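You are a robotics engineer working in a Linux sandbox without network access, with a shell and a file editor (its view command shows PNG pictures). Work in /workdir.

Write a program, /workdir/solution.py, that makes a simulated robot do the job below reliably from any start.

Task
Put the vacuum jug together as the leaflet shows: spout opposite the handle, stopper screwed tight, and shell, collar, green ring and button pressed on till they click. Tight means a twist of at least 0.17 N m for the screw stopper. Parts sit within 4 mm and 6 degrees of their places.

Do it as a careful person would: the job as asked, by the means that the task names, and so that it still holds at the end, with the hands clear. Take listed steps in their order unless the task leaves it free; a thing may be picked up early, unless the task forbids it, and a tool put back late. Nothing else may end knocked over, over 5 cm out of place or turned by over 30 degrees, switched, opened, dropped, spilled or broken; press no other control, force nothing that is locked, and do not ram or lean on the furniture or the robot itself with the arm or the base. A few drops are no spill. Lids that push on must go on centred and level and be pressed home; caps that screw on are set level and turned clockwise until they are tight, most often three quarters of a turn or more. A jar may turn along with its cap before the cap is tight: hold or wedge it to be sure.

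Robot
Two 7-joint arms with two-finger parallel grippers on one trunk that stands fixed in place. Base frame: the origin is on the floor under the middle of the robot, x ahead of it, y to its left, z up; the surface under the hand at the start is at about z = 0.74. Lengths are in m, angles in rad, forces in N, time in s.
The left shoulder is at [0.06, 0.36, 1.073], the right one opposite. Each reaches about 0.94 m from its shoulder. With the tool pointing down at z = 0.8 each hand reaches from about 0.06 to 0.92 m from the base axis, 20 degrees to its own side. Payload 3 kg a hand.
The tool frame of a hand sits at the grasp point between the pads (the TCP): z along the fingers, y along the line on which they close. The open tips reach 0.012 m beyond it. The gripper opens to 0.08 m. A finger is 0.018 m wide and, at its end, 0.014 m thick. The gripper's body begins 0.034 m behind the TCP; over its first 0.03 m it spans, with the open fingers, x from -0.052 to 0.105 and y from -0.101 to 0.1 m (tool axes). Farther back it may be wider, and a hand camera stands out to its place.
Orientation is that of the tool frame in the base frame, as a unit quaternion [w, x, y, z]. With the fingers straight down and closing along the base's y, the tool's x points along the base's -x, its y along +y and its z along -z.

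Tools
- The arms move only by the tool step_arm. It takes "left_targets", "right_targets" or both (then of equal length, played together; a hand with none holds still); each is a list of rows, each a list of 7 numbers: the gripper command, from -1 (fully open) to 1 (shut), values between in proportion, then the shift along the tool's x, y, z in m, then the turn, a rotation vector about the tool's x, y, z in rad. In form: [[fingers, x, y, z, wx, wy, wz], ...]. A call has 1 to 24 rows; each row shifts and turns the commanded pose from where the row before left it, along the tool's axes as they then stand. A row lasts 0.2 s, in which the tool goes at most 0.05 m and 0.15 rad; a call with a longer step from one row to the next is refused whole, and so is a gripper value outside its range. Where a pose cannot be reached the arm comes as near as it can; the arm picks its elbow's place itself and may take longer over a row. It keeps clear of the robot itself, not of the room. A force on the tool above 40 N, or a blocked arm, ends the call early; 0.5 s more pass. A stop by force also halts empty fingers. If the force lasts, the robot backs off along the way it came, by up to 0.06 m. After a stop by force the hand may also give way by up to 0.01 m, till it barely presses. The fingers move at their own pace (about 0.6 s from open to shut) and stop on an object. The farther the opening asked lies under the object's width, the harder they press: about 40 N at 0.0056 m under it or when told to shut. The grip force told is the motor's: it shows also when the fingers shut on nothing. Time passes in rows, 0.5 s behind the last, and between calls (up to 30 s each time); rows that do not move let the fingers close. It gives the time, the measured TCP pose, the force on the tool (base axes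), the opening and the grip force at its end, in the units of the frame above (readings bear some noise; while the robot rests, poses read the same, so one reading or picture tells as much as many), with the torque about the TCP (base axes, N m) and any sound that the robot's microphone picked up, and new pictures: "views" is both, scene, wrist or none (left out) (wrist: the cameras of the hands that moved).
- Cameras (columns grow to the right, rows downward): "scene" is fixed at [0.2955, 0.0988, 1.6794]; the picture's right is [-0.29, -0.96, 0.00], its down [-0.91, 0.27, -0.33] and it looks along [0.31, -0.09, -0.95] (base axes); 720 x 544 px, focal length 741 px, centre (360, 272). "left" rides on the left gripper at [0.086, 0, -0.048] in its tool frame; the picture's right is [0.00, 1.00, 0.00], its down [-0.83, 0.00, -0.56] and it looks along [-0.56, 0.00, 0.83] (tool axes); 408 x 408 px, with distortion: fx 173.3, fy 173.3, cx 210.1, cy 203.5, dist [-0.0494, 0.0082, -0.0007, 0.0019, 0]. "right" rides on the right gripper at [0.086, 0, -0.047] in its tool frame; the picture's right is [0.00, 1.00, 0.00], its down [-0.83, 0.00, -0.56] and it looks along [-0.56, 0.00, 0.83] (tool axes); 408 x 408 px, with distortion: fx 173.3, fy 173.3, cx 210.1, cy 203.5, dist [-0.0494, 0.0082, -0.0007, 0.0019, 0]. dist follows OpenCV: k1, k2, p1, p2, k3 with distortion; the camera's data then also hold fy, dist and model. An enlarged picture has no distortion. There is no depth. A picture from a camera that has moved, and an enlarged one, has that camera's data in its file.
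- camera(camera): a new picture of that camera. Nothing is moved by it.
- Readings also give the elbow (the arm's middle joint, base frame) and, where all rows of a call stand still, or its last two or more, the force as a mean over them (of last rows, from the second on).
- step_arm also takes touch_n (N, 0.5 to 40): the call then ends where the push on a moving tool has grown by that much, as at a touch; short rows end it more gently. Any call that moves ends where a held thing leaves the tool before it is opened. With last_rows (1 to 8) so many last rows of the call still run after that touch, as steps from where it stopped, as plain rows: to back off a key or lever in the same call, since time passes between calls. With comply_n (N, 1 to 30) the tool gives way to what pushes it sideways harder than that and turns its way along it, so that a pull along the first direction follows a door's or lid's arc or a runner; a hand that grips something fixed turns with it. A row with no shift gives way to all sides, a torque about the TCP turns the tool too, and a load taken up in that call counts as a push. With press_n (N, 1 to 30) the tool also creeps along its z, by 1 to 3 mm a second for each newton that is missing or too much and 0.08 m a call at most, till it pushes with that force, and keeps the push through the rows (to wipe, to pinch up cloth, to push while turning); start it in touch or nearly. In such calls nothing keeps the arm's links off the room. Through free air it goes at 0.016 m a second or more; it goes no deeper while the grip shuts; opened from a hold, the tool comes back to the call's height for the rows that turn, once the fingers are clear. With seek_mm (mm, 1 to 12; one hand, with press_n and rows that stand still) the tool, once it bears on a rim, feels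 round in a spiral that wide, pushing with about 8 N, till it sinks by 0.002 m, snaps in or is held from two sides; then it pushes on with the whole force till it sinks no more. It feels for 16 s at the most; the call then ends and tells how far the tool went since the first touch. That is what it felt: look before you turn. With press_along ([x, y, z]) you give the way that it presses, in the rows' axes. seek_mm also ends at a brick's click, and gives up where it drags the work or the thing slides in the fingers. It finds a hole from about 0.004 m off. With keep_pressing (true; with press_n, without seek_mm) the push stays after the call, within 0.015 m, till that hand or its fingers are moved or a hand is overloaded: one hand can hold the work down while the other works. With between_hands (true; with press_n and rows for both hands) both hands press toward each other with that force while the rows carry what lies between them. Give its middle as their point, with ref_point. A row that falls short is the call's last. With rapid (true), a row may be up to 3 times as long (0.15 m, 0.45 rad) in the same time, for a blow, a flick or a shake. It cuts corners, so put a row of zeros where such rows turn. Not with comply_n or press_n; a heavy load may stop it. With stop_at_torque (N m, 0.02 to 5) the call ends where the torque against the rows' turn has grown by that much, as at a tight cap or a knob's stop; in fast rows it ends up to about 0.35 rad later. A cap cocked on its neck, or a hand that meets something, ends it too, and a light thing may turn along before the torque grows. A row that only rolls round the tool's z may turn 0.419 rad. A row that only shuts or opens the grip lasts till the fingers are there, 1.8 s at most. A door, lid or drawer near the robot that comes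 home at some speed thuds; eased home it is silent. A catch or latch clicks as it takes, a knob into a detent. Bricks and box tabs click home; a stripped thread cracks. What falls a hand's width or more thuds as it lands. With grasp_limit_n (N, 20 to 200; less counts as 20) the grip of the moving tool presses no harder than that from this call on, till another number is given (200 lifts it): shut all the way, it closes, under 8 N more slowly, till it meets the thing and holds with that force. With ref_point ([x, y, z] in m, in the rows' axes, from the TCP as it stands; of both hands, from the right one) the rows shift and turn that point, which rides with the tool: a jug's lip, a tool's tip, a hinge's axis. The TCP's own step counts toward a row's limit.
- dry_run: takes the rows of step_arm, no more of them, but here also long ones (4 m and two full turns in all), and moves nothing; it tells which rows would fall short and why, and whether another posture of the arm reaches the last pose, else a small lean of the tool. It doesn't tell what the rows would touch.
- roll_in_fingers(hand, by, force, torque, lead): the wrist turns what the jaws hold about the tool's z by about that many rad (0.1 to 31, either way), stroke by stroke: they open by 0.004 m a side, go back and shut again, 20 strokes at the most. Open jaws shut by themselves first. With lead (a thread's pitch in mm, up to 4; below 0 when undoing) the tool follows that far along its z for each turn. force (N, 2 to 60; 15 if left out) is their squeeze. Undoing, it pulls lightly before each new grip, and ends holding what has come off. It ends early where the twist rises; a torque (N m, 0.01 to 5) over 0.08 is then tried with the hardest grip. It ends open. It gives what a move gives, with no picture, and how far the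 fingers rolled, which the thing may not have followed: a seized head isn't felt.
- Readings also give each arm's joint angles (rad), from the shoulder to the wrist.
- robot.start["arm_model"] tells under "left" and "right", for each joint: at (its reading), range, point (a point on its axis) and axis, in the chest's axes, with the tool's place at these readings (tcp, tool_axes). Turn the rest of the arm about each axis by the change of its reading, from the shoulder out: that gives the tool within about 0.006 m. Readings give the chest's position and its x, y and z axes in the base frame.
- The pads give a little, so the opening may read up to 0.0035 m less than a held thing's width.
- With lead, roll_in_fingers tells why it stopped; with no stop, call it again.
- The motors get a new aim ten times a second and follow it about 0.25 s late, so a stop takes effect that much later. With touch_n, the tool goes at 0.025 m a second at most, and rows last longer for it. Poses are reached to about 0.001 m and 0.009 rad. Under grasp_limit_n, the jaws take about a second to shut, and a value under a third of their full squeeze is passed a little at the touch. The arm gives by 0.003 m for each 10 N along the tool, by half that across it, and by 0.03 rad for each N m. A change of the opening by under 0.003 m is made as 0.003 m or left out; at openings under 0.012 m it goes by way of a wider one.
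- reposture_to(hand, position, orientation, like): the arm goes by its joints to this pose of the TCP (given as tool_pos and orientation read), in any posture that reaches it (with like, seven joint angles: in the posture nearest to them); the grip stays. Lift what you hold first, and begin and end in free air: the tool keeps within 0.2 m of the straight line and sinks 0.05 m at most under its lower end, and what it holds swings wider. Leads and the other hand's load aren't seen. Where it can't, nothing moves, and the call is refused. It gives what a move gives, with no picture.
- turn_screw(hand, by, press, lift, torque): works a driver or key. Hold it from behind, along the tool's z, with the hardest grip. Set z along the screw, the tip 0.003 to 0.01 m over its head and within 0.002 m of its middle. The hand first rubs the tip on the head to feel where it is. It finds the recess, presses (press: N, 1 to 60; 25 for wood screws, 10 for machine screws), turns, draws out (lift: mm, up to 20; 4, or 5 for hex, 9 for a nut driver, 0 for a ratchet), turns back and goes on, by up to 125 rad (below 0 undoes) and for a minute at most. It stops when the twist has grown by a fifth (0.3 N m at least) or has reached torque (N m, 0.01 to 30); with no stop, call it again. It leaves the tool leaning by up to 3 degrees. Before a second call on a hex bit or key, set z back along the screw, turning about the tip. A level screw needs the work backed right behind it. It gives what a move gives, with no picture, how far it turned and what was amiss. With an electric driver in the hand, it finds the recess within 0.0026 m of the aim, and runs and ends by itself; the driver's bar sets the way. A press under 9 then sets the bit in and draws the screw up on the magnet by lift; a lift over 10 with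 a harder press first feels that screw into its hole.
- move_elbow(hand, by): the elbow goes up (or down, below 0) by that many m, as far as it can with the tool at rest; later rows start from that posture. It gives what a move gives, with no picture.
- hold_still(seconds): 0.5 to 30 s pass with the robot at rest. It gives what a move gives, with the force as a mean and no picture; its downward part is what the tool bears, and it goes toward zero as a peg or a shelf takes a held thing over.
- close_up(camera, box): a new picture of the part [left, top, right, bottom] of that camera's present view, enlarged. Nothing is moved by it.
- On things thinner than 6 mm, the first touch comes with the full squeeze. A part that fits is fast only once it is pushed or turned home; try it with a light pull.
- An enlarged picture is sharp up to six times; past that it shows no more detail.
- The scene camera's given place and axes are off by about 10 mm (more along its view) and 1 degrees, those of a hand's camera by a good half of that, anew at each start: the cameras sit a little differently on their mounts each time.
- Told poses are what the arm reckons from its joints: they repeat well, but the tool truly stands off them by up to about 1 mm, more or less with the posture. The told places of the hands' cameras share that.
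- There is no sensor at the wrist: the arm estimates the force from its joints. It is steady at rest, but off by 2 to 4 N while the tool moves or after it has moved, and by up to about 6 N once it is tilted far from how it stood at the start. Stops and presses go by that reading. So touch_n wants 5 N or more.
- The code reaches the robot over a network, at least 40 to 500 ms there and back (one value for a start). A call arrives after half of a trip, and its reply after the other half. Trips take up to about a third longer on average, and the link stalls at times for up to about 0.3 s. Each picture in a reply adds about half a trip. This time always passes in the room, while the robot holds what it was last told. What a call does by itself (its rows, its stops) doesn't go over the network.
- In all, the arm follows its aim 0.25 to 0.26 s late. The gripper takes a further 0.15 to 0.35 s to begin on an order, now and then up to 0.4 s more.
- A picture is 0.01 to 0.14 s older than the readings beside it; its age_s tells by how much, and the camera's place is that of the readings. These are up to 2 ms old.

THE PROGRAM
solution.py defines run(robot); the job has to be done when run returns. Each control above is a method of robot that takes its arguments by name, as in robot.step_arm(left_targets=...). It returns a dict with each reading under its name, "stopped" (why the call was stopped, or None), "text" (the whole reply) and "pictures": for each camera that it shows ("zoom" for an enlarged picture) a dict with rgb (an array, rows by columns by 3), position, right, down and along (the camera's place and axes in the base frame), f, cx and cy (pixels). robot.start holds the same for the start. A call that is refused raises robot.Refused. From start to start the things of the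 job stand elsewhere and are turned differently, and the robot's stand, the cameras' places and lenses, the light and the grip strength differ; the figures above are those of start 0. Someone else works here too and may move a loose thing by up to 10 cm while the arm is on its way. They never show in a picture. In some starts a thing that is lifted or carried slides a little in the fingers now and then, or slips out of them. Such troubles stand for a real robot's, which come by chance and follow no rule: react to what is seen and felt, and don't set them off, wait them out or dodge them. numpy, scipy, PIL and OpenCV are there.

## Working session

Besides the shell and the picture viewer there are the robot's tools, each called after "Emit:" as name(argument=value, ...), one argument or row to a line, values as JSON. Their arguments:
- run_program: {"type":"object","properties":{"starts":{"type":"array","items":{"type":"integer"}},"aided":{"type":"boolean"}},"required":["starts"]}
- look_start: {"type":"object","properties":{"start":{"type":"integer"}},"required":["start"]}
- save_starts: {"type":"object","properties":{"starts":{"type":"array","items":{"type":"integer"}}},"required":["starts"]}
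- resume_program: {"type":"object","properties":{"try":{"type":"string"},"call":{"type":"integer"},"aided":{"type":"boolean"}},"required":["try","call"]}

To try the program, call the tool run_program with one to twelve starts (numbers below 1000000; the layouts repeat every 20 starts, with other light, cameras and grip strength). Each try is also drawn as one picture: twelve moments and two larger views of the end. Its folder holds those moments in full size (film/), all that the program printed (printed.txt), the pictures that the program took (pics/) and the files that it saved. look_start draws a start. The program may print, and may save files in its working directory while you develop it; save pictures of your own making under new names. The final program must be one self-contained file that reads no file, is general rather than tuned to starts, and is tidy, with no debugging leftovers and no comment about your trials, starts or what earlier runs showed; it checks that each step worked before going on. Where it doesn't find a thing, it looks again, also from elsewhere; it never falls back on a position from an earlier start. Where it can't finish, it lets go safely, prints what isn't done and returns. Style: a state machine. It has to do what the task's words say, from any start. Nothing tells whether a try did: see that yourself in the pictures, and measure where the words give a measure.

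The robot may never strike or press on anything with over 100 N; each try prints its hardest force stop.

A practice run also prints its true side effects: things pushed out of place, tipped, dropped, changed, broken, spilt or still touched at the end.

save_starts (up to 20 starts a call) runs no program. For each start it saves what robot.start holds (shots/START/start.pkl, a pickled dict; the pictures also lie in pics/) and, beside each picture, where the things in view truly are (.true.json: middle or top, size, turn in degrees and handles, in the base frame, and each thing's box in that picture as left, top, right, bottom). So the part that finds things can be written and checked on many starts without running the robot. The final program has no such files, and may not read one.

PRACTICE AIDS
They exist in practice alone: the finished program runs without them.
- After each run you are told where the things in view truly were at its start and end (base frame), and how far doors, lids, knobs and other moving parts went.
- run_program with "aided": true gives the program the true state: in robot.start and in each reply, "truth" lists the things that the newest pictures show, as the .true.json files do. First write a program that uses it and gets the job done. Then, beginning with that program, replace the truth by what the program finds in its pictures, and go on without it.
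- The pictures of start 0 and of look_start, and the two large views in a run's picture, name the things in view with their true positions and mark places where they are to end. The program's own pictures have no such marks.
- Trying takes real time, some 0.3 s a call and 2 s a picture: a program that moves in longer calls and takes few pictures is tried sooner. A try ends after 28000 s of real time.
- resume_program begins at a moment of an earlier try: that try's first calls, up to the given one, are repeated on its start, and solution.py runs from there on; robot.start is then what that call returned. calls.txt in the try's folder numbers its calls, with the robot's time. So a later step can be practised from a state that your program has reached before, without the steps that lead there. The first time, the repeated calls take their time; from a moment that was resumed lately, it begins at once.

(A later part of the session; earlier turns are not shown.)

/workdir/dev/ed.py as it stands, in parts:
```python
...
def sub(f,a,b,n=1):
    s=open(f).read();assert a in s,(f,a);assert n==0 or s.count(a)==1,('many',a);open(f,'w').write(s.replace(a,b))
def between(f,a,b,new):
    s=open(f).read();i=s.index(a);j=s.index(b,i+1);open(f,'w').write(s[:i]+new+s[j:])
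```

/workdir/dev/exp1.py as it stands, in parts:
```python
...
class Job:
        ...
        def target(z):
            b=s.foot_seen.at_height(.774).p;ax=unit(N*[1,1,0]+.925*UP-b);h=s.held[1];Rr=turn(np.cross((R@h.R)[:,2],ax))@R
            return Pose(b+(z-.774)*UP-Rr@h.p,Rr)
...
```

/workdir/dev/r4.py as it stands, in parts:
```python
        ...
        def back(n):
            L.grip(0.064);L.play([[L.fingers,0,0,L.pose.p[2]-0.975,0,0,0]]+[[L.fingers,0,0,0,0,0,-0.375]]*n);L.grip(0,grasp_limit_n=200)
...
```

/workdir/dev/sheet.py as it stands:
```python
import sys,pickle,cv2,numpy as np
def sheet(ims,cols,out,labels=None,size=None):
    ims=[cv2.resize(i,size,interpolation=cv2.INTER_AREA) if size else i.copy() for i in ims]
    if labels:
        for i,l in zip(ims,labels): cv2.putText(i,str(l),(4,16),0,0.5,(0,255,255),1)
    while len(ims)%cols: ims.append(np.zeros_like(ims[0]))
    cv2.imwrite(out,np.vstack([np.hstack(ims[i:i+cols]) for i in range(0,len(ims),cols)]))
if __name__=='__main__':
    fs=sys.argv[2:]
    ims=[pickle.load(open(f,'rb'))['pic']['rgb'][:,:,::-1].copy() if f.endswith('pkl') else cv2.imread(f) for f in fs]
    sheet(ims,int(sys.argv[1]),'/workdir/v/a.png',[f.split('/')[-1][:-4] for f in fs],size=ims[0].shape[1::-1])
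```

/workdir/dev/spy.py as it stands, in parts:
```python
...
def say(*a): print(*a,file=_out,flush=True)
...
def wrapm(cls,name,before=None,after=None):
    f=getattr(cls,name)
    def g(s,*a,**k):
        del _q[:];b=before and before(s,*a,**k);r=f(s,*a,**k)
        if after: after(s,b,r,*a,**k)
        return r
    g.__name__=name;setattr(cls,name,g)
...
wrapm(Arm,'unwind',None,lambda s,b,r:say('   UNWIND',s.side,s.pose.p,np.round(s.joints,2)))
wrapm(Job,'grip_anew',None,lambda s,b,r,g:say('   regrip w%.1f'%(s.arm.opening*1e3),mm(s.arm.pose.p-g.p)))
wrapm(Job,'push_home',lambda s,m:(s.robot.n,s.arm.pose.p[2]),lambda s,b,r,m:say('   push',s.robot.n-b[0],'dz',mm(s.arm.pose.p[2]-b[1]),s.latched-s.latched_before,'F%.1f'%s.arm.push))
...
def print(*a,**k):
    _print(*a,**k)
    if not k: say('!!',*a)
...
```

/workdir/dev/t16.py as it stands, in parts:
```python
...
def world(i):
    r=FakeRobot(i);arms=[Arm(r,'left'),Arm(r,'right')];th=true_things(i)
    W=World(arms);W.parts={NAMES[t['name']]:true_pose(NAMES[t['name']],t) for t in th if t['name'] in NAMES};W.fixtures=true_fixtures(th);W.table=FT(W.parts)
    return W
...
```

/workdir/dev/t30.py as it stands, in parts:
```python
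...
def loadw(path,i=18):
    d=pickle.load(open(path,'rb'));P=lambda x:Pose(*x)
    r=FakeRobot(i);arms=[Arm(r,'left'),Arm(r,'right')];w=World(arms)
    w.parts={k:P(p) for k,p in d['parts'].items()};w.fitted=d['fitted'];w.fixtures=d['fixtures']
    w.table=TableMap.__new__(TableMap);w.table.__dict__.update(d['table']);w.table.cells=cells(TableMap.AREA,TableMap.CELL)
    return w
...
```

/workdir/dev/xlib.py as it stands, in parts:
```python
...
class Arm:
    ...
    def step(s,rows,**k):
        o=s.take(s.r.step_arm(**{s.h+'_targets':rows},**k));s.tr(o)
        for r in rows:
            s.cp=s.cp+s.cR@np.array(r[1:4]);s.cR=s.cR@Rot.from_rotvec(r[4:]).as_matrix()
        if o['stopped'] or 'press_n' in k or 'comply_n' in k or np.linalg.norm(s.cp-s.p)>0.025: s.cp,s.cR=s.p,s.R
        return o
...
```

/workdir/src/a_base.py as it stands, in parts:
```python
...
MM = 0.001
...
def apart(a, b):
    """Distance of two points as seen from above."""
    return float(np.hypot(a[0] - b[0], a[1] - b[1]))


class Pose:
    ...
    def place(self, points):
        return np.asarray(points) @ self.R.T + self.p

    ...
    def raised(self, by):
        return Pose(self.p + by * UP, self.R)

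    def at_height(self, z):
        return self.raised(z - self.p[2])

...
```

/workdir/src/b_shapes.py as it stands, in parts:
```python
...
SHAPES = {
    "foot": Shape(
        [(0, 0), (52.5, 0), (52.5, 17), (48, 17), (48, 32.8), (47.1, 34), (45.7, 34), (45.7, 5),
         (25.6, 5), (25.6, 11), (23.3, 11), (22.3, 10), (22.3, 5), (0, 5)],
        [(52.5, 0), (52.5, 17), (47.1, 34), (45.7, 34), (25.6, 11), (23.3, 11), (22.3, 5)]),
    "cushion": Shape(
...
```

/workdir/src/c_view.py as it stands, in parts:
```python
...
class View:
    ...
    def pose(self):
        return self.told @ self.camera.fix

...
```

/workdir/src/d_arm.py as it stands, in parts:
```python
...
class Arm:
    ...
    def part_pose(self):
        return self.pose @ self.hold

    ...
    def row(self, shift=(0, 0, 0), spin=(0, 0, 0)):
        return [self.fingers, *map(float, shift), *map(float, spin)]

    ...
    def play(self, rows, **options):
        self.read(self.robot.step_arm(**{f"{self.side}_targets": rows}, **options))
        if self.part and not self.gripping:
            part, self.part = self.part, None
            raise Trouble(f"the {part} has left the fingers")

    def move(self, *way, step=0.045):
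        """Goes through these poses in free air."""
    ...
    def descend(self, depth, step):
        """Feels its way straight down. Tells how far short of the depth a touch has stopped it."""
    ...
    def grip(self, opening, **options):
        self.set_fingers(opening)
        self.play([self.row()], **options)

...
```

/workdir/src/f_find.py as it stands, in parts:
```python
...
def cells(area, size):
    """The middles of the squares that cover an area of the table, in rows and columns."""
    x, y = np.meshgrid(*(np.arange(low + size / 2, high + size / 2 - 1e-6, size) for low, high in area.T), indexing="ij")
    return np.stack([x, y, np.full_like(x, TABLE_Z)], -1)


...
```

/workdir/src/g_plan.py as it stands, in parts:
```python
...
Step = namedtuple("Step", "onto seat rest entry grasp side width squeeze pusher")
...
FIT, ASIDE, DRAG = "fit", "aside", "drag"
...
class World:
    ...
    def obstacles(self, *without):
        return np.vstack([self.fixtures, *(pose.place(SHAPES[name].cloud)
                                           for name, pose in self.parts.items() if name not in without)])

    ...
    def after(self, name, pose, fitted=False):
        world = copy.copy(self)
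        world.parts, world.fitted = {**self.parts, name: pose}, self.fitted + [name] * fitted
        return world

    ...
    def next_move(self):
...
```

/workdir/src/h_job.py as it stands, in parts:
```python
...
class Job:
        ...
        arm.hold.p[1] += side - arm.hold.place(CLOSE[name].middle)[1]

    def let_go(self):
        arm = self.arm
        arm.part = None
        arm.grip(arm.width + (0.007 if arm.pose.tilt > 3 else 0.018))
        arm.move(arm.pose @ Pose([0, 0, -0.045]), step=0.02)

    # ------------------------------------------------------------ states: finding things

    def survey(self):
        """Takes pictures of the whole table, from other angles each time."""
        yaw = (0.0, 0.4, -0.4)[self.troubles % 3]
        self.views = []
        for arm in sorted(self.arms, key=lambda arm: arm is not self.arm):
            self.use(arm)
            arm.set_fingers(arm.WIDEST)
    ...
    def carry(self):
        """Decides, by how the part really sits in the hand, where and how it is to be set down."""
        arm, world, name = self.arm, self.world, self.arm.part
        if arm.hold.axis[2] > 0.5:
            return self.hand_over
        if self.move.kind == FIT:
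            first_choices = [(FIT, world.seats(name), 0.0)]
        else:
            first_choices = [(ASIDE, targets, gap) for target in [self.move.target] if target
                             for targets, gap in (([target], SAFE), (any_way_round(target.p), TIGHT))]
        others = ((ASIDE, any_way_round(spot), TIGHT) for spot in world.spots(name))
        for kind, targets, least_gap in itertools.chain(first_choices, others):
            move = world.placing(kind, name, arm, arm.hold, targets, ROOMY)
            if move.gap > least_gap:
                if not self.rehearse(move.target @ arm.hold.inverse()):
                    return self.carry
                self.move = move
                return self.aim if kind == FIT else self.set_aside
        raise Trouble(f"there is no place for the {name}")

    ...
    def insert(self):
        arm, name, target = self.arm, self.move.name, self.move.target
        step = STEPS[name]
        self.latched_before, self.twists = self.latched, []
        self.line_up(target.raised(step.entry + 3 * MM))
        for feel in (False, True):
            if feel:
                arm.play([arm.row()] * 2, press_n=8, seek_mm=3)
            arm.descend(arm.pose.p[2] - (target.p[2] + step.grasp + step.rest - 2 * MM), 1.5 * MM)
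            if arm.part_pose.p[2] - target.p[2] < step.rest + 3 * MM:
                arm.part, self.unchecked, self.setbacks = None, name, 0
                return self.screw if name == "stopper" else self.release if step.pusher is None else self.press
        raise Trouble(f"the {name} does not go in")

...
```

```bash
cd /workdir && cat src/g_plan.py; cat src/e_room.py
```

```text
# ---------------------------------------------------------------- planning

# The leaflet's steps in their order.
#   onto:    the part of the jug that this one is aimed at
#   seat:    the height of its base in the finished jug
#   rest:    how far above the seat the hand stops before it presses, screws or lets go
#   entry:   how far above the seat it first meets the jug
#   grasp:   the height of the tool's centre over its base while it is held
#   side:    how far beside its axis that is; the seal is taken by its wall, so that it stays round
#   width:   its width there
#   squeeze: the grip's force (N)
#   pusher:  for a part that clicks, the opening at which the fingertips bear on it from above
Step = namedtuple("Step", "onto seat rest entry grasp side width squeeze pusher")
STEPS = {
    "cushion": Step("foot", 0.005, 0.0, 0.006, 0.019, 0.0, 0.0432, 20, None),
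    "liner": Step("foot", 0.021, 0.0, 0.013, 0.157, 0.0, 0.044, 40, None),
    "shell": Step("liner", 0.016, 0.001, 0.018, 0.1675, 0.0, 0.052, 200, 0.056),
    "seal": Step("liner", 0.179, 0.0, 0.006, 0.0185, 0.018, 0.0132, 20, None),
    "collar": Step("seal", 0.170, 0.001, 0.023, 0.036, 0.0, 0.06, 200, 0.04),
    "basket": Step("collar", 0.143, 0.0035, 0.075, 0.086, 0.0, 0.008, 20, None),
    "stopper": Step("collar", 0.198, 0.006, 0.028, 0.034, 0.0, 0.0512, 200, None),
    "ring": Step("stopper", 0.234, 0.001, 0.008, 0.0145, 0.0, 0.047, 200, 0.03),
    "button": Step("ring", 0.233, 0.001, 0.009, 0.0245, 0.0, 0.028, 200, 0.0),
}
JUG_BODIES = ("foot", "liner", "shell")
LEANS = (0.0, -0.2, -0.33, -0.42, -0.48, -0.6, -0.7)
TIGHT, SAFE, ROOMY = 0.002, 0.007, 0.016
PAD = 0.006

# One arm takes a part, holds it so (its pose in the tool's frame) and brings it to the target:
# to its seat in the jug, to a free spot, or along the table to where it can be picked up.
Move = namedtuple("Move", "kind name arm hold target gap")
FIT, ASIDE, DRAG = "fit", "aside", "drag"


def seat_height(name):
    return STEPS[name].seat if name in STEPS else 0.0


def grasp_height(name, pose):
    if pose.stance == STANDING:
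        return STEPS[name].grasp
    return TIPPED[name][min(TIPPED[name], key=lambda tilt: abs(tilt - pose.tilt))]


def grasp_width(name, pose):
    return 2 * SHAPES[name].radius if STEPS[name].side and pose.stance != STANDING else STEPS[name].width


def approach_opening(name, pose):
    by_wall = STEPS[name].side and pose.stance == STANDING
    return grasp_width(name, pose) + (0.018 if pose.stance == LYING else 0.009 if by_wall else 0.012)


def slanted(hold):
    return abs(hold.axis[2]) < 0.99


def grasps(name, pose, lean):
    """The tool poses at which a part can be gripped. A lying one is taken at a slant, to be swung upright."""
    cloud, point = pose.place(SHAPES[name].cloud), pose.place(grasp_height(name, pose) * UP)
    floor = cloud[:, 2].min()
    if pose.stance == LYING:
        drawn_back = Pose([0, 0, -PAD * (name not in JUG_BODIES)])
        tools = [tool_down(point, bearing(pose.axis) + (side < 0) * np.pi, side * share * pose.tilt) @ drawn_back
                 for share in (0.51, 0.35, 0.67) for side in (1, -1)]
        tools = [pose.turned(roll) @ pose.inverse() @ tool for roll in {lean, -lean} for tool in tools]
    else:
        yaws, side = angles(36), STEPS[name].side * (pose.stance == STANDING)
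        if name == "collar" and pose.stance == UPSIDE_DOWN:
            yaws = pose.yaw + np.outer([1.57, 1.22, 1.92], [1, -1]).ravel()
        elif name == "collar":
            yaws = pose.yaw + np.add.outer([0, -0.35, 0.35, -0.7, 0.7], [np.pi, 0]).ravel()
        elif name == "shell":
            yaws = pose.yaw + np.outer([1.57, 2.0, 1.1, 2.5, 3.0], [1, -1]).ravel()
        point[2] = max(point[2] - PAD, floor + 2.5 * MM + PAD * np.cos(lean) + 0.009 * np.sin(abs(lean)))
        askew = Pose(point, turn_between(UP, pose.axis * np.sign(pose.axis[2])))
        tools = [askew @ tool_down(np.zeros(3), yaw, lean) @ Pose([0, y, -PAD]) for yaw in yaws for y in {side, -side}]
    tips = box_corners([-0.009, 0.009], np.array([-1, 1]) * (approach_opening(name, pose) / 2 + 0.014), [0.012])
    return [tool for tool in tools
            if ((cloud - tool.p) @ tool.axis).min() > -0.032 and tool.place(tips)[:, 2].min() > floor + MM]


def pins(name, pose):
    """The tool poses at which the fingertips can pin a part to the table and drag it, and their opening."""
    if name == "shell" and pose.stance == LYING:
        return [tool_down(pose.place(0.06 * UP) + 0.047 * UP, bearing(pose.axis) + flip, lean)
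                for lean in (0.0, 0.15, -0.15, 0.3, -0.3) for flip in (0, np.pi)], Arm.WIDEST
    if name == "collar" and pose.stance == STANDING:
        return [tool_down(top(name, pose) + 0.012 * UP, yaw) for yaw in angles(36)], STEPS[name].pusher
    return [], 0.0


def eased(name, target, hold, by):
    """A pose on the table, tipped by so much that the hand which holds the part leans less."""
    way = unit(np.cross((target @ hold.inverse()).axis, -UP))
    return on_table(name, Pose(target.p, turn(by * way) @ target.R)) if by else target


def any_way_round(point):
    return [upright(point, yaw) for yaw in angles(18)]


class World:
    """What stands where, and which move comes next. A part that is held or lost has no pose."""

    def __init__(self, arms):
        self.arms = arms
        self.parts = {}
        self.fitted = ["foot"]
        self.fixtures = np.zeros((0, 3))
        self.table = None
        self.margin = SAFE

    @property
    def to_do(self):
        return [name for name in STEPS if name not in self.fitted]

    def obstacles(self, *without):
        return np.vstack([self.fixtures, *(pose.place(SHAPES[name].cloud)
                                           for name, pose in self.parts.items() if name not in without)])

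    def place_jug(self, point, yaw=None):
        """Notes where the jug's axis is, and perhaps where its spout points."""
        yaw = self.parts.get("shell", Pose()).yaw if yaw is None else yaw
        for name in self.fitted:
            self.parts[name] = upright([point[0], point[1], TABLE_Z + seat_height(name)], yaw)

    def spout_yaw(self):
        """Where the spout is to point. The handle is kept away from what is still to be picked up."""
        if "shell" in self.fitted:
            return self.parts["shell"].yaw
        around = cKDTree(self.obstacles("foot", "cushion", "liner", "shell")[:, :2])
        return max(angles(24), key=lambda yaw: around.query((self.parts["foot"].p - 0.1 * heading(yaw))[:2])[0])

    def seats(self, name):
        point = self.parts["foot"].p + STEPS[name].seat * UP
        return [upright(point, self.spout_yaw())] if SHAPES[name].rods else any_way_round(point)

    def spots(self, name):
        """Free places on the table for a part, the best first."""
        shape, jug = SHAPES[name], self.parts["foot"].p
        origin = self.parts[name].place(shape.middle) if name in self.parts else jug
        spots = self.table.cells[::4, ::4][self.table.room[::4, ::4] > shape.radius + 0.05]
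        free = cKDTree(self.obstacles(name)[:, :2]).query(spots[:, :2])[0] - shape.radius
        from_jug, carried = (np.hypot(*(spots - point).T[:2]) for point in (jug, origin))
        merit = np.minimum(free, 0.1) + np.minimum(from_jug - shape.radius, 0.17) - 0.1 * (from_jug + carried)
        spots = spots[np.argsort(-merit)[:np.sum(free > 0.03)]]
        for _ in range(12):
            if len(spots):
                yield spots[0]
                spots = spots[np.hypot(*(spots - spots[0]).T[:2]) > 0.07]

    def placing(self, kind, name, arm, hold, targets, enough):
        """The move that sets a held part at the best of the targets. A squat part may be let go a little tipped."""
        obstacles, load = self.obstacles(name, *self.fitted * (kind == FIT)), hold.place(SHAPES[name].cloud)
        opening = (arm.width if arm.part == name else STEPS[name].width) + 0.008
        for by in (0.0, 0.15, 0.3, 0.45) if kind == ASIDE and slanted(hold) and SHAPES[name].height < 0.05 else (0.0,):
            tools = [eased(name, target, hold, by) @ hold.inverse() for target in targets]
            tool, gap = roomiest(arm, tools, opening, obstacles, load, enough)
            if tool:
                break
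        return Move(kind, name, arm, hold, tool and tool @ hold, gap)

    def picks(self, name, lean, enough):
        """The ways (arm, hold, gap) to pick a part up, those of the nearer arm first."""
        pose = self.parts[name]
        obstacles = self.obstacles(name, *self.fitted * (apart(pose.p, self.parts["foot"].p) < 0.02))
        tools = grasps(name, pose, lean)
        for arm in sorted(self.arms, key=lambda arm: apart(arm.shoulder, pose.p)):
            for choice in [[tool] for tool in tools] if SHAPES[name].rods or pose.stance == LYING else [tools]:
                tool, gap = roomiest(arm, choice, approach_opening(name, pose), obstacles, None, enough)
                if gap >= self.margin:
                    yield arm, tool.inverse() @ pose, gap

    def transfer(self, kind, name, picks, targets, enough):
        """The roomiest move from one of the picks to one of the targets, or None."""
        best = None
        for arm, hold, gap in picks:
            if best is None or gap > best.gap:
                move = self.placing(kind, name, arm, hold, targets, min(gap, enough))
                if move.gap >= self.margin and (best is None or move.gap > best.gap):
                    best = move._replace(gap=min(gap, move.gap))
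            if best and best.gap >= enough:
                break
        return best

    def lifts(self, name):
        """The ways to pick a part up only to set it down again; the hand leans if it must."""
        return next(filter(None, (list(self.picks(name, lean, ROOMY)) for lean in LEANS)), [])

    def relocations(self, name):
        """The moves that leave a part standing at a free spot. If it is upside down, the other hand sets it there."""
        lifts = self.lifts(name)
        for spot in self.spots(name) if lifts else ():
            if self.parts[name].stance == UPSIDE_DOWN:
                arm, hold, gap = max(lifts, key=lambda lift: min(lift[2], ROOMY))
                move = Move(ASIDE, name, arm, hold, upright(spot), gap)
            else:
                move = self.transfer(ASIDE, name, lifts, any_way_round(spot), ROOMY)
            if move:
                yield move

    def drags(self, name):
        """The moves that slide and turn a part on the table till it can be picked up, even if it lags behind."""
        pose, cloud, obstacles = self.parts[name], SHAPES[name].cloud, self.obstacles(name)
        tools, opening = pins(name, pose)
        starts = [(arm, tool) for tool in tools for arm in self.arms
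                  if descent_clearance(arm, tool, opening, obstacles) >= self.margin]
        around, edge = cKDTree(obstacles[:, :2]), min(self.table.margin(pose.place(cloud)).min(), 0.02) - 0.01
        slides = [np.zeros(3), *(0.07 * heading(way) for way in angles(8))]
        for spin, slide in itertools.product((0.0, 0.7, -0.7, 1.1, -1.1, 1.5, -1.5) * bool(starts), slides):
            pivot = Pose(tools[0].p)
            stages = [Pose(pivot.p + share * slide, turn_z(share * spin)) @ pivot.inverse() for share in (0.35, 0.7, 1)]
            swept = np.vstack([(stage @ pose).place(cloud[::3]) for stage in stages])
            if (around.query(swept[:, :2], distance_upper_bound=0.012)[0].min() < 1 or self.table.margin(swept).min() < edge
                    or not all(any(self.after(name, stage @ pose).picks(name, 0.0, SAFE)) for stage in stages[1:])):
                continue
            for arm, tool in starts:
                if all(descent_clearance(arm, stage @ tool, opening, obstacles) >= self.margin for stage in stages):
                    yield Move(DRAG, name, arm, tool.inverse() @ pose, stages[-1] @ pose, self.margin)
                    break

    def advance(self, name, enough):
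        """The move that fits a part, or that stands it up so that it can be fitted; else None."""
        if self.parts[name].stance == STANDING:
            return self.transfer(FIT, name, self.picks(name, 0.0, enough), self.seats(name), enough)
        moves = itertools.islice(self.relocations(name), 4)
        return next((move for move in moves if self.after(name, move.target).advance(name, self.margin)), None)

    def after(self, name, pose, fitted=False):
        world = copy.copy(self)
        world.parts, world.fitted = {**self.parts, name: pose}, self.fitted + [name] * fitted
        return world

    def hindrances(self):
        """The steps to come that lack room: 1 if the part can be lifted now, 2 if it can be dragged, else 3."""
        world, found = self, {}
        for name in self.to_do:
            if not world.advance(name, self.margin):
                found[name] = 1 if self.lifts(name) else 2 if any(self.drags(name)) else 3
            world = world.after(name, world.seats(name)[0], True)
        return found

    def remedy(self, movable):
        """A move that makes room for the steps to come, or None."""
        hindrances = self.hindrances()
        for hindered in hindrances:
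            def distance(name):
                return min(apart(self.parts[name].place(SHAPES[name].middle), self.parts[other].p)
                           + 0.05 * (other == "foot") for other in (hindered, "foot"))

            nearest = sorted(movable, key=lambda name: (name != hindered, distance(name)))[:4]
            for moves in [*map(self.relocations, nearest), self.drags(hindered)]:
                for move in itertools.islice(moves, 3):
                    if sum(self.after(move.name, move.target).hindrances().values()) < sum(hindrances.values()):
                        return move
        return None

    def next_move(self):
        for margin in (SAFE, TIGHT):
            self.margin = margin
            move = self.advance(self.to_do[0], ROOMY)
            move = self.remedy(self.to_do[1:] if move else self.to_do) or move
            if move:
                return move
        raise Trouble(f"there is no room to get at the {self.to_do[0]}")

# ---------------------------------------------------------------- keeping clear

HAND_BOXES = [([-0.053, -0.102, -0.16], [0.053, 0.102, -0.034]), ([0.0, -0.035, -0.12], [0.106, 0.035, -0.033])]
WRIST_RADIUS = 0.065
PLATE_OFFSET = 0.08
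CAMERA_OFFSET = 0.086
AMPLE = 0.03


def distance_to_segment(points, a, b):
    share = np.clip((points - a) @ (b - a) / ((b - a) @ (b - a)), 0, 1)
    return np.linalg.norm(points - a - share[:, None] * (b - a), axis=1).min()


def clearance(arm, tool, opening, obstacles, load=None, stray=0.0):
    """The least gap between the arm at this pose and the obstacles (points); none if it touches the table.

    load: the points of a held part, in the tool's frame. stray: how far the forearm may be off its course.
    """
    boxes = HAND_BOXES + [([-0.01, -opening / 2 - 0.017, -0.012], [0.01, opening / 2 + 0.017, 0.012]),
                          ([-0.011, -opening / 2 - 0.028, -0.034], [0.011, opening / 2 + 0.028, -0.012])]
    if load is not None:
        boxes.append((load.min(0), load.max(0)))
    low, high = np.array(boxes).transpose(1, 0, 2)
    middles, halves = (low + high) / 2, (high - low) / 2
    if (tool.place(middles[:2])[:, 2] - halves[:2] @ np.abs(tool.R[2])).min() < TABLE_Z + 2 * MM:
        return 0.0
    gap, local = AMPLE, tool.local(obstacles)
    local = local[np.all((local > low.min(0) - AMPLE) & (local < high.max(0) + AMPLE), axis=1)]
    if len(local):
        gap = min(gap, np.linalg.norm(np.maximum(np.abs(local[:, None] - middles) - halves, 0), axis=2).min())
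    elbow, wrist, _ = arm.posture(tool)
    root = tool.p - arm.HAND * tool.axis
    plate = wrist + arm.sign * PLATE_OFFSET * unit(np.cross(wrist - arm.shoulder, UP))
    tall = obstacles[obstacles[:, 2] > min(root[2], wrist[2]) - WRIST_RADIUS - stray - AMPLE]
    if len(tall):
        links = [(root, wrist), (wrist, elbow), (plate, (plate + elbow) / 2)]
        gap = min(gap, *(distance_to_segment(tall, a, b) - WRIST_RADIUS - stray for a, b in links))
    return float(gap)


def descent_clearance(arm, tool, opening, obstacles, load=None):
    """The least gap on the way down to this pose; below zero if it is out of reach."""
    if not (arm.reaches(tool) and arm.reaches(tool.raised(np.clip(1.1 - tool.p[2], 0, 0.1)))):
        return -1.0
    gap = AMPLE
    for lift in (0.0, 0.03, 0.07, 0.12, 0.18):
        if gap > 0:
            gap = min(gap, clearance(arm, tool.raised(lift), opening, obstacles, load))
    return gap


def roomiest(arm, tools, opening, obstacles, load, enough):
    """The handiest of these tool poses that has enough room, else the one with the most; and its gap.

    Poses come first from which the camera can be brought over the same spot.
    """
    def awkwardness(tool):
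        overhead = Pose(tool.p - CAMERA_OFFSET * tool.R[:, 0] + 0.05 * UP, tool.R)
        return abs(arm.posture(tool)[2] + 0.3) + 10 * (not arm.reaches(overhead))

    best, best_gap = None, 0.0
    for tool in sorted(tools, key=awkwardness):
        gap = descent_clearance(arm, tool, opening, obstacles, load)
        if gap > best_gap:
            best, best_gap = tool, gap
        if gap >= enough:
            break
    return best, best_gap


def vantage(arm, point, yaw, obstacles, back, height):
    """A free tool pose that has the camera so far behind a point and at least so high over it, or None."""
    R = tool_down(point, yaw).R
    for lift in np.arange(height, max(height + 0.1, 0.42), 0.02):
        tool = Pose(point - back * heading(yaw) + lift * UP - R @ arm.camera.mount.p, R)
        if descent_clearance(arm, tool, arm.spread, obstacles, arm.load) > 0.015:
            return tool
    return None


def route(arm, goal, obstacles):
    """The lowest way up and across to over the goal that keeps well clear of everything."""
    best, best_gap, load = None, 0.0, arm.load
    stray = min(0.2 * apart(arm.pose.p, goal.p), 0.04)
    for height in np.arange(min(arm.pose.p[2], goal.p[2]), 1.3, 0.03):
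        first, last = (pose.raised(max(height - pose.p[2], 0)) for pose in (arm.pose, goal))
        across = arm.sweep(first, last)
        if not all(arm.reaches(pose, strictly=False) for pose in across):
            continue
        gap = min(clearance(arm, pose, arm.spread, obstacles, load, stray) for pose in [first, *across])
        if load is not None:
            gap = min(gap, *(pose.place(load)[:, 2].min() - TABLE_Z for pose in [first, *across]))
        if gap > best_gap + 0.002:
            best, best_gap = [first, *across], gap
        if best_gap >= 0.018:
            break
    if best is None:
        arm.barred.append(goal)
        raise Trouble(f"there is no free way for the {arm.side} arm")
    return best
```

```bash
cd /workdir && cat dev/ed.py; cat dev/t30.py; cat dev/t16.py; cat dev/mk.py; cat dev/sum.py; ls runs/067_start137 runs/067_start139; cat runs/067_start139/printed.txt
```

```text
B,C,D,Ee,F,G,H=['/workdir/src/%s.py'%n for n in 'b_shapes c_view d_arm e_room f_find g_plan h_job'.split()]
A='/workdir/src/a_base.py';S='/workdir/dev/spy.py'
def sub(f,a,b,n=1):
    s=open(f).read();assert a in s,(f,a);assert n==0 or s.count(a)==1,('many',a);open(f,'w').write(s.replace(a,b))
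def between(f,a,b,new):
    s=open(f).read();i=s.index(a);j=s.index(b,i+1);open(f,'w').write(s[:i]+new+s[j:])
from harness import *
def loadw(path,i=18):
    d=pickle.load(open(path,'rb'));P=lambda x:Pose(*x)
    r=FakeRobot(i);arms=[Arm(r,'left'),Arm(r,'right')];w=World(arms)
    w.parts={k:P(p) for k,p in d['parts'].items()};w.fitted=d['fitted'];w.fixtures=d['fixtures']
    w.table=TableMap.__new__(TableMap);w.table.__dict__.update(d['table']);w.table.cells=cells(TableMap.AREA,TableMap.CELL)
    return w
if __name__=='__main__':
    w=loadw('/workdir/runs/059_start118/state_164.pkl');n='button';p=w.parts[n]
    for lean in LEANS:
        for t in grasps(n,p,lean):
            print(lean,t.axis.round(2),t.R[:,0].round(2),[round(descent_clearance(a,t,approach_opening(n,p),w.obstacles(n))*1e3) for a in w.arms],[round(descent_clearance(a,t,approach_opening(n,p),w.fixtures)*1e3) for a in w.arms],[round(descent_clearance(a,t,approach_opening(n,p),w.fixtures[:1])*1e3) for a in w.arms])
from harness import *
class FT:
    def __init__(s,P):
        s.cells=cells(TableMap.AREA,.005);ys=max(p.place(SHAPES[k].middle)[1] for k,p in P.items())+.04;xs=min(p.place(SHAPES[k].middle)[0] for k,p in P.items())-.06
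        s.outline=np.array([[xs,-.8],[1.05,ys]]);s.room=s.margin(s.cells)
    margin=TableMap.margin
def world(i):
    r=FakeRobot(i);arms=[Arm(r,'left'),Arm(r,'right')];th=true_things(i)
    W=World(arms);W.parts={NAMES[t['name']]:true_pose(NAMES[t['name']],t) for t in th if t['name'] in NAMES};W.fixtures=true_fixtures(th);W.table=FT(W.parts)
    return W
if __name__=='__main__':
  for i in range(int(sys.argv[1]),20,2):
    W=world(i);out=[];t0=time.time();tm=0
    try:
        while W.to_do and len(out)<20:
            t1=time.time();m=W.next_move();tm=max(tm,time.time()-t1)
            out.append('%s%s%s%d'%(m.name[:4] if (m.kind==FIT) else m.name[:4].upper(),'' if (m.kind==FIT) else str(m.target.p[:2].round(2))+'/'*int(m.hold.axis[2]>-.99)+'@'*(m.kind==DRAG),m.arm.side[0].upper(),m.gap*1e3)+'!'*(W.margin<SAFE))
            W=W.after(m.name,m.target,(m.kind==FIT))
    except Trouble as e: out.append(str(e))
    print(i,' '.join(out),'%.0fs max %.0f'%(time.time()-t0,tm),flush=True)
import sys,glob,os
src='\n'.join(open(f).read().rstrip('\n')+'\n' for f in sorted(glob.glob('/workdir/src/[a-z]_*.py')) if os.path.basename(f)[0]<=sys.argv[1])
open('/workdir/solution.py','w').write(src+''.join('\n'+open(f).read() for f in sys.argv[2:]))
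# summary of runs: sum.py 033
import sys,glob,re
for d in sorted(glob.glob(f'/workdir/runs/{sys.argv[1]}_start*')):
    L=open(d+'/log.txt').read().split('\n')
    ev=[];state=''
    for l in L:
        if re.match(r'[a-z_]+ c\d+',l): state=l;
        if re.match(r'(approach|aim) ',l): part=l.split()[3]
        if 'since the first touch' in l: ev.append('seek:'+part)
        if re.search('DRY|pop|thud|crack|leant|blocked|force on the tool was|above',l): ev.append(state.split()[0]+':'+re.sub(r'.*# ','',l)[:110])
        if l.startswith('!!') and 'put together' not in l: ev.append(state.split()[1]+l[2:90])
    moves=[l.split()[3][:4]+l.split()[4][0].upper()+('' if 'fits' in l else '@' if 'drag' in l else '~') for l in L if l.startswith('approach ')]
    print(d.split('/')[-1],state,' '.join(moves));[print('      ',e) for e in ev[:int(sys.argv[2]) if len(sys.argv)>2 else 8]]
runs/067_start137:
calls.txt
film
film.png
joints.pkl
log.txt
pics
printed.txt
solution.py
state_057.pkl
state_098.pkl
state_237.pkl
state_248.pkl
state_272.pkl
state_298.pkl
state_321.pkl
state_344.pkl
state_366.pkl
state_388.pkl
state_414.pkl
state_437.pkl
state_459.pkl
state_482.pkl
state_505.pkl
state_527.pkl
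state_550.pkl
state_575.pkl
state_599.pkl
views.pkl

runs/067_start139:
calls.txt
film
film.png
joints.pkl
log.txt
pics
printed.txt
solution.py
state_067.pkl
state_112.pkl
state_258.pkl
state_272.pkl
state_288.pkl
state_300.pkl
state_320.pkl
state_339.pkl
state_352.pkl
state_391.pkl
state_405.pkl
state_422.pkl
state_438.pkl
state_468.pkl
state_482.pkl
state_503.pkl
state_514.pkl
state_593.pkl
state_605.pkl
state_627.pkl
state_639.pkl
state_662.pkl
views.pkl
tipped liner 88 1.25 0.12 [0.54 0.14 0.86] {'centre': [0.54, 0.09, 0.783], 'yaw': 0.0, 'tilt': 90}
dumped 112 liner 1.5709999999410666
truth liner ([0.547, 0.113, 0.822], 13.0, 0)
failed ['stopper', 1.45, 0.1] TypeError('cannot unpack non-iterable NoneType object')
failed ['collar', 1.45, 0.1] TypeError('cannot unpack non-iterable NoneType object')
failed ['cushion', 1.5, 0.1] TypeError('cannot unpack non-iterable NoneType object')
failed ['ring', 1.5, 0.1] TypeError('cannot unpack non-iterable NoneType object')
The jug is put together.
```

```bash
cd /workdir && cat src/a_base.py src/f_find.py
```

```text
"""Assembles the vacuum jug.

The parts are found with the hand cameras by matching their known shapes. A state
machine then takes them through the leaflet's steps and checks each one.
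Lengths are in m and angles in rad, save for the outlines of the parts (mm).
"""
import copy
import itertools
from collections import Counter, namedtuple

import cv2
import numpy as np
from scipy.optimize import least_squares
from scipy.spatial import cKDTree
from scipy.spatial.transform import Rotation

MM = 0.001
TABLE_Z = 0.74
UP = np.array([0.0, 0.0, 1.0])
STANDING, LYING, UPSIDE_DOWN = "standing", "lying", "upside down"


class Trouble(Exception):
    """A step cannot go on as it was planned."""


# ---------------------------------------------------------------- geometry

def turn(vector):
    return Rotation.from_rotvec(vector).as_matrix()


def turn_z(angle):
    return turn(angle * UP)


def turn_of(matrix):
    return Rotation.from_matrix(matrix).as_rotvec()


def unit(vector):
    return vector / np.maximum(np.linalg.norm(vector, axis=-1, keepdims=True), 1e-12)


def wrap(angle):
    return (angle + np.pi) % (2 * np.pi) - np.pi


def bearing(vector):
    return float(np.arctan2(vector[1], vector[0]))


def heading(angle):
    return np.array([np.cos(angle), np.sin(angle), 0.0])


def angles(count):
    return np.arange(count) * 2 * np.pi / count


def turn_between(a, b):
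    """The least turn that takes direction a to direction b."""
    normal = np.cross(a, b)
    return turn(unit(normal) * np.arctan2(np.linalg.norm(normal), a @ b))


def apart(a, b):
    """Distance of two points as seen from above."""
    return float(np.hypot(a[0] - b[0], a[1] - b[1]))


class Pose:
    def __init__(self, p=(0, 0, 0), R=np.eye(3)):
        self.p = np.array(p, float)
        self.R = np.array(R, float)

    def __matmul__(self, other):
        return Pose(self.p + self.R @ other.p, self.R @ other.R)

    def inverse(self):
        return Pose(-self.R.T @ self.p, self.R.T)

    def place(self, points):
        return np.asarray(points) @ self.R.T + self.p

    def local(self, points):
        return (np.asarray(points) - self.p) @ self.R

    def raised(self, by):
        return Pose(self.p + by * UP, self.R)

    def at_height(self, z):
        return self.raised(z - self.p[2])

    def turned(self, by):
        return Pose(self.p, self.R @ turn_z(by))

    @property
    def axis(self):
        return self.R[:, 2]

    @property
    def yaw(self):
        return bearing(self.R[:, 0])

    @property
    def tilt(self):
        return float(np.arccos(np.clip(self.axis[2], -1, 1)))

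    @property
    def stance(self):
        return STANDING if self.tilt < 0.6 else LYING if self.tilt < 2.6 else UPSIDE_DOWN


def upright(p, yaw=0.0):
    return Pose(p, turn_z(yaw))


def tool_down(p, yaw, pitch=0.0):
    """Tool pose with the fingers down and the hand camera facing along yaw."""
    return Pose(p, turn_z(yaw) @ np.diag([-1.0, 1.0, -1.0]) @ turn([0, pitch, 0]))


def facing(tool):
    return bearing(tool.R[:, 1]) - np.pi / 2

# ---------------------------------------------------------------- finding things

WORKPLACE = np.array([[0.2, -0.54], [0.86, 0.42]])
HUES = {"cushion": (21, 9), "seal": (211, 16), "ring": (128, 32), "button": (3, 9)}
SEARCH_ORDER = ["seal", "ring", "button", "cushion", "shell", "liner", "collar", "stopper", "basket"]
HANDLE_ROLL = 2.06

# How a part may lie: the tilts of its axis, each with how far from its base it is then gripped.
TIPPED = {
    "cushion": {1.571: 0.012},
    "liner": {1.571: 0.1575},
    "shell": {1.571: 0.1694},
    "seal": {1.571: 0.011, np.pi: -0.0005},
    "collar": {1.571: 0.026, np.pi: 0.01},
    "basket": {1.459: 0.068},
    "stopper": {1.571: 0.027, 1.232: 0.027, np.pi: 0.019},
    "ring": {1.571: 0.01, np.pi: -0.0035},
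    "button": {1.0: 0.014, 1.571: 0.014, np.pi: 0.007},
}


def resting(name, middle, yaw, tilt):
    """A part on the table with its axis tilted toward yaw."""
    R = turn_z(yaw) @ turn([0, tilt, 0])
    return on_table(name, Pose(middle - R @ SHAPES[name].middle, R))


def cells(area, size):
    """The middles of the squares that cover an area of the table, in rows and columns."""
    x, y = np.meshgrid(*(np.arange(low + size / 2, high + size / 2 - 1e-6, size) for low, high in area.T), indexing="ij")
    return np.stack([x, y, np.full_like(x, TABLE_Z)], -1)


def best_views(views, point, count):
    """The nearest views that show this point."""
    shown = [view for view in views if view.clear[view.index(view.project(point))]]
    return sorted(shown, key=lambda view: np.linalg.norm(view.pose.p - point))[:count]


def scan(views, shape, poses_at, area, size, step):
    """The shape's best match in each square of the area, the likeliest first."""
    found = []
    for middle in cells(area, size).reshape(-1, 3):
        near = best_views(views, middle, 4)
        if near:
            found.append(best_match(near, shape, poses_at(middle), grid(step, [size / 2, size / 2, 0]), step))
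    return [pose for pose, _ in sorted(found, key=lambda match: -match[1])]


def colour_share(views, name, pose):
    """How much of the part's top has the part's colour; for a grey part, how much has no colour."""
    shape = SHAPES[name]
    top = circle(shape.radius - 4 * MM, shape.height - MM, 5 * MM)[0]
    shares = []
    for view in views:
        hsv, seen = view.colours(pose.place(top))
        hue, slack = HUES.get(name, (0, 0))
        right = (np.abs((hsv[:, 0] - hue + 180) % 360 - 180) < slack) & (hsv[:, 1] > 0.2) if slack else hsv[:, 1] < 0.45
        shares += right[seen].tolist()
    return np.mean(shares) if shares else 0.0


def find_leaflet(views):
    area = np.array([[0.5, -0.4], [1.1, 0.4]])
    found = scan(views, LEAFLET, lambda p: [upright(p, yaw) for yaw in np.arange(-0.6, 0.61, 0.06)], area, 0.2, 0.01)
    poses = [pose.turned(by) for pose in found[:3] for by in (-0.03, 0, 0.03)]
    return best_match(views, LEAFLET, poses, grid(0.005, [0.015, 0.015, 0]), 0.006)[0]


def find_part(views, name, taken, area=WORKPLACE, step=4 * MM, base=0.0, may_lie=False):
    """The likeliest pose of a part in the area, or None.

    taken: points that other things take up. base: how high over the table the part stands.
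    """
    whole, body = SHAPES[name], SHAPES[name].round_part()
    searches = [scan(views, body, lambda p: [upright(p + base * UP)], area, 15 * step, step)]
    for tilt in [tilt for tilt in TIPPED.get(name, ()) if may_lie and tilt < 3][:1]:
        coarse = max(body.span / 8, 5 * MM)
        searches.append(scan(views, body, lambda p: [resting(name, p, yaw, tilt) for yaw in angles(24)], area, 0.17, coarse))
    rated = []
    for found in searches:
        enough = len(rated) + 12
        for pose in found:
            middle, lies = pose.place(body.middle), pose.stance == LYING
            near = best_views(views, middle, 5)
            if len(rated) == enough:
                break
            if not near or np.hypot(*(taken - middle).T[:2]).min() < 0.8 * body.radius or colour_share(near, name, pose) < 0.3:
                continue
            shape = whole if lies and name == "shell" else body
            if lies:
                poses = [resting(name, middle, bearing(pose.axis) + by, pose.tilt).turned(roll)
                         for by in np.arange(-0.15, 0.16, 0.05) for roll in (HANDLE_ROLL, -HANDLE_ROLL)]
                pose, _ = best_match(near, shape, poses, grid(0.003, [0.012, 0.012, 0]), 0.003)
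            pose, quality = fit(near, shape, pose, doubt(step, 0, 0, 0.03 * lies), Pose(middle))
            shown = agreement(near, body, pose, np.zeros((1, 3)), 0.7 * step, 3)[0]
            rated.append(((quality + shown) / 2 * min(1, len(near) / 2), pose))
    score, pose = max(rated, key=lambda match: match[0], default=(0, None))
    if score < 0.3:
        return None
    if whole.rods and pose.stance == STANDING:
        pose, _ = turned_to_fit(best_views(views, pose.place(body.middle), 5), whole, pose, np.pi)
    return pose


def find_stance(views, name, middle):
    """How a part stands, lies or leans on something near this point, by enlarged views; and how well that fits."""
    body, rated = SHAPES[name].round_part(), []
    leanings = [0.25] + [np.pi - 0.25] * (np.pi in TIPPED[name])
    for tilt in (0.0, *TIPPED[name], *leanings):
        turned, free = 0 < tilt < np.pi, tilt in leanings
        at, yaw = middle, 0.0
        for step, reach, turns in ((2.5 * MM, 0.018, angles(36)), (MM, 0.003, np.arange(-0.12, 0.13, 0.03))):
            poses = [resting(name, at, yaw + by, tilt) for by in (turns if turned else [0.0])]
            pose, _ = best_match(views, body, poses, grid(step, [reach, reach, 0]), step, 10)
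            at, yaw = pose.place(body.middle), bearing(pose.axis)
        for _ in range(1 + 2 * free):
            pose, _ = fit(views, body, pose, doubt(MM, 2 * MM * free, 0.06 * free, 0.03 * turned), Pose(at))
        qualities = [fit([view], body, home_in([view], body, pose, [2 * MM, 2 * MM, 0]),
                         doubt(0.5 * MM, 0.5 * MM, 0.01, 0.01), Pose(at))[1] for view in views]
        rated.append((pose, np.mean(qualities) - 0.1 * free))
    pose, quality = max(rated, key=lambda match: match[1])
    return turned_to_fit(views, SHAPES[name], pose, np.pi)[0] if SHAPES[name].rods else pose, quality


class TableMap:
    """Where the table is bare, and where things stand on it that are no part of the job."""
    AREA = np.array([[0.1, -0.85], [1.1, 0.6]])
    CELL = 0.005
    SLICE, TALLEST = 0.085, 0.175

    def __init__(self, views, parts, known):
        """The views must hide the known things, whose points are given."""
        self.cells = cells(self.AREA, self.CELL)
        among = np.vstack([line(a.p, b.p, 0.01) for a, b in itertools.combinations(parts, 2)])
        among[:, 2] = TABLE_Z
        plain = [self.like_table(view, among) for view in views]
        beside_known = cKDTree(known[:, :2]).query(self.cells[..., :2], distance_upper_bound=0.015)[0] < 1
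        bare, seen = self.votes(views, plain, 0.0)
        table = max(self.patches((bare > seen / 3) | beside_known, 13), key=np.sum)
        rows, cols = (np.flatnonzero(table.sum(axis) > 40) for axis in (1, 0))
        self.outline = self.cells[rows[[0, -1]], cols[[0, -1]], :2]
        whole = cv2.morphologyEx(table.astype(np.uint8), cv2.MORPH_CLOSE, np.ones((5, 5), np.uint8))
        self.room = np.minimum(cv2.distanceTransform(whole, cv2.DIST_L2, 3) * self.CELL, self.margin(self.cells))
        bare, seen = self.votes(views, plain, self.SLICE)
        self.foreign = np.zeros((0, 3))
        for patch in self.patches((bare == 0) & (seen >= 2) & ~beside_known & (self.margin(self.cells) > 0.12), 4):
            if patch.sum() > 300:
                solid = cv2.erode(cv2.dilate(patch.astype(np.uint8), np.ones((11, 11))), np.ones((9, 9)))
                wall = self.cells[solid > cv2.erode(solid, np.ones((3, 3)))][::2]
                roof = self.cells[::3, ::3][solid[::3, ::3] > 0] + self.TALLEST * UP
                self.foreign = np.vstack([self.foreign, roof, *(wall + z * UP for z in np.linspace(0.03, self.TALLEST, 8))])

    @staticmethod
    def patches(mask, least_width):
        wide = cv2.morphologyEx(mask.astype(np.uint8), cv2.MORPH_OPEN, np.ones((least_width,) * 2, np.uint8))
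        count, labels = cv2.connectedComponents(wide)
        return [labels == label for label in range(1, count)]

    @staticmethod
    def like_table(view, among):
        at = view.index(view.project(among))
        samples = view.tone[at][view.clear[at] > 0]
        if len(samples) < 50:
            return None
        ratio = np.log(view.tone / np.median(samples, axis=0))
        light = ratio.mean(2)
        tint = np.abs(ratio - light[..., None]).max(2)
        rough = np.linalg.norm(np.concatenate(view.slopes(), 2), axis=2)
        return (tint < 0.035) & (np.abs(light + 0.05) < 0.3) & (cv2.blur(rough, (3, 3)) < 2.5 * view.faint)

    def votes(self, views, plain, height):
        """For each cell: how many views show the table behind it, and how many show it at all."""
        bare = seen = 0
        for view, mask in zip(views, plain):
            if mask is not None:
                at = view.index(view.project(self.cells + height * UP))
                bare, seen = bare + (mask[at] & view.clear[at]), seen + view.clear[at]
        return bare, seen

    def margin(self, points):
        """How far inside the table's edge the points lie."""
        return np.minimum(points[..., :2] - self.outline[0], self.outline[1] - points[..., :2]).min(-1)
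```

```bash
cd /workdir/dev && cat > e70.py <<'E'
from ed import *
between(H,'''        for feel in (False, True):''','''            if arm.part_pose.p[2] - target.p[2] < step.rest''','''        lowest = target.p[2] + step.grasp + step.rest - 2 * MM
        for feel in (False, True):
            if feel:
                arm.play([arm.row()] * 2, press_n=8, seek_mm=3)
                arm.move(arm.pose.at_height(max(arm.pose.p[2], lowest)))
            arm.descend(arm.pose.p[2] - lowest, 1.5 * MM)
''')
between(H,'''    def let_go(self):''','''    # ------------------------------------------------------------ states: finding''','''    def let_go(self):
        """Opens the fingers and draws them back. If they jam against something, they try a little higher."""
        arm = self.arm
        arm.part, opening = None, min(arm.width + (0.007 if arm.pose.tilt > 3 else 0.018), arm.WIDEST)
        for _ in range(3):
            arm.grip(opening)
            if arm.opening > opening - 2.5 * MM:
                break
            arm.grip(0)
            arm.move(arm.pose.raised(4 * MM))
        arm.move(arm.pose @ Pose([0, 0, -0.045]), step=0.02)

''')
sub(G,'"basket": Step("collar", 0.143, 0.0035,','"basket": Step("collar", 0.143, 0.0045,')
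between(G,'''    def spots(self, name):''','''        for _ in range(12):''','''    def spots(self, name, carriers):
        """Free places on the table to which one of these arms can bring a part, the best first."""
        shape, jug = SHAPES[name], self.parts["foot"].p
        origin = self.parts[name].place(shape.middle) if name in self.parts else jug
        spots = self.table.cells[::4, ::4][self.table.room[::4, ::4] > shape.radius + 0.05]

        def distance(point):
            return np.hypot(*(spots - point).T[:2])

        def in_reach(arms):
            return np.any([distance(arm.shoulder) < ARMS_REACH for arm in arms], 0)

        free = cKDTree(self.obstacles(name)[:, :2]).query(spots[:, :2])[0] - shape.radius
        merit = np.minimum(free, 0.1) + np.minimum(distance(jug) - shape.radius, 0.17)
        merit += 0.1 * (in_reach(arm for arm in self.arms if apart(arm.shoulder, jug) < ARMS_REACH) - distance(jug) - distance(origin))
        usable = (free > 0.03) & in_reach(carriers)
        spots = spots[usable][np.argsort(-merit[usable])]
''')
sub(G,'spots = spots[np.hypot(*(spots - spots[0]).T[:2]) > 0.07]','spots = spots[distance(spots[0]) > 0.07]')
sub(G,'PAD = 0.006\n','PAD = 0.006\nARMS_REACH = 0.75\n')
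sub(G,'for spot in self.spots(name) if lifts else ():','for spot in self.spots(name, {arm for arm, _, _ in lifts}) if lifts else ():')
sub(H,'for spot in world.spots(name))','for spot in world.spots(name, [arm]))')
sub(S,"wrapm(Job,'grip_anew'","wrapm(Job,'let_go',lambda s:s.robot.n,lambda s,b,r:say('   letgo calls',s.robot.n-b,'w%.1f of %.1f'%(s.arm.opening*1e3,s.arm.width*1e3)))\nwrapm(Job,'grip_anew'")
E
python3 e70.py && cd .. && python3 dev/mk.py h && cat dev/harness.py | head -30 && cd dev && cat > t31.py <<'E'
from t30 import *
w=loadw('/workdir/runs/067_start137/state_248.pkl',17)
print({k:p.p.round(3) for k,p in w.parts.items()},w.fitted)
for _ in range(12):
    if not w.to_do: break
    t=time.time();m=w.next_move();print(m.kind,m.name,m.arm.side,m.target.p.round(2),round(m.gap*1e3),round(time.time()-t));w=w.after(m.name,m.target,m.kind==FIT)
E
python3 t31.py
```

```text
import sys,glob,pickle,json,os,time,re
import numpy as np,cv2
np.set_printoptions(suppress=True,precision=3,linewidth=170)
def source(upto='z'):
    return '\n'.join(open(f).read().rstrip('\n')+'\n' for f in sorted(glob.glob('/workdir/src/[a-z]_*.py')) if os.path.basename(f)[0]<=upto)
exec(compile(source(),'solution.py','exec'))
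from sheet import sheet
NAMES={'jug foot':'foot','liner cushion':'cushion','mirrored flask liner':'liner','neck seal':'seal','tea leaf basket':'basket','steel jug shell':'shell','spout collar':'collar','screw stopper':'stopper','marker ring':'ring','pouring button':'button'}
LONG={v:k for k,v in NAMES.items()}
class Cam:
    def __init__(s,m=np.zeros(6),hand='left'):
        s.fix=Pose(m[:3],turn(m[3:6]))
        s.mount=Pose([0.0856,0,-0.0483] if hand=='left' else [0.0853,0,-0.0463],np.array([[0,-0.8272,-0.5619],[1,0,0],[0,-0.5619,0.8272]]))
def true_pose(name,t):
    a=np.radians(t['yaw']);c=np.array(t['centre'])
    if name=='shell' and t['tilt']>45:
        ax=heading(a-np.pi/2);h=-heading(a)*np.cos(0.49)-UP*np.sin(0.49);mid=c-0.0245*h;mid[2]=0.7925
        return Pose(mid-0.084*ax,np.column_stack([-h,np.cross(ax,-h),ax]))
    c=c+heading(a)*{'shell':0.0245,'collar':-0.01}.get(name,0);c[2]=t['foot_top_z'][0]
    return upright(c,a)
def overlay(view,shape,pose,img=None,col=(0,255,255),k=2,apart=5):
    if img is None: img=cv2.resize(view.raw[:,:,::-1],None,fx=k,fy=k,interpolation=cv2.INTER_CUBIC)
    _,px,_,_=view.edges_of(shape,pose,apart)
    for u,c in zip(px,view.clear[view.index(px)]):
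        q=np.round((u+0.5)*k-0.5).astype(int)
        if 0<=q[0]<img.shape[1] and 0<=q[1]<img.shape[0]: img[q[1]:q[1]+2,q[0]:q[0]+2]=col if c else (255,0,255)
    return img
def box_cloud(pose,size,sp=0.012):
    ax=[np.linspace(-s/2,s/2,int(s/sp)+2) for s in size];g=np.stack(np.meshgrid(*ax,indexing='ij'),-1).reshape(-1,3)
    return pose.place(g[(np.abs(g)>np.array(size)/2-1e-6).any(1)&(g[:,2]>-size[2]/2+1e-6)])
{'foot': array([0.666, 0.154, 0.74 ]), 'seal': array([ 0.657, -0.131,  0.74 ]), 'ring': array([ 0.542, -0.248,  0.74 ]), 'button': array([0.377, 0.134, 0.74 ]), 'shell': array([0.457, 0.183, 0.793]), 'liner': array([ 0.423, -0.347,  0.74 ]), 'collar': array([ 0.544, -0.067,  0.74 ]), 'stopper': array([ 0.402, -0.01 ,  0.74 ]), 'basket': array([ 0.45 , -0.175,  0.74 ])} ['foot']Traceback (most recent call last):
  File "/workdir/dev/t31.py", line 6, in <module>
    t=time.time();m=w.next_move();print(m.kind,m.name,m.arm.side,m.target.p.round(2),round(m.gap*1e3),round(time.time()-t));w=w.after(m.name,m.target,m.kind==FIT)
                    ~~~~~~~~~~~^^
  File "solution.py", line 1321, in next_move
  File "solution.py", line 1284, in advance
KeyError: 'cushion'
```

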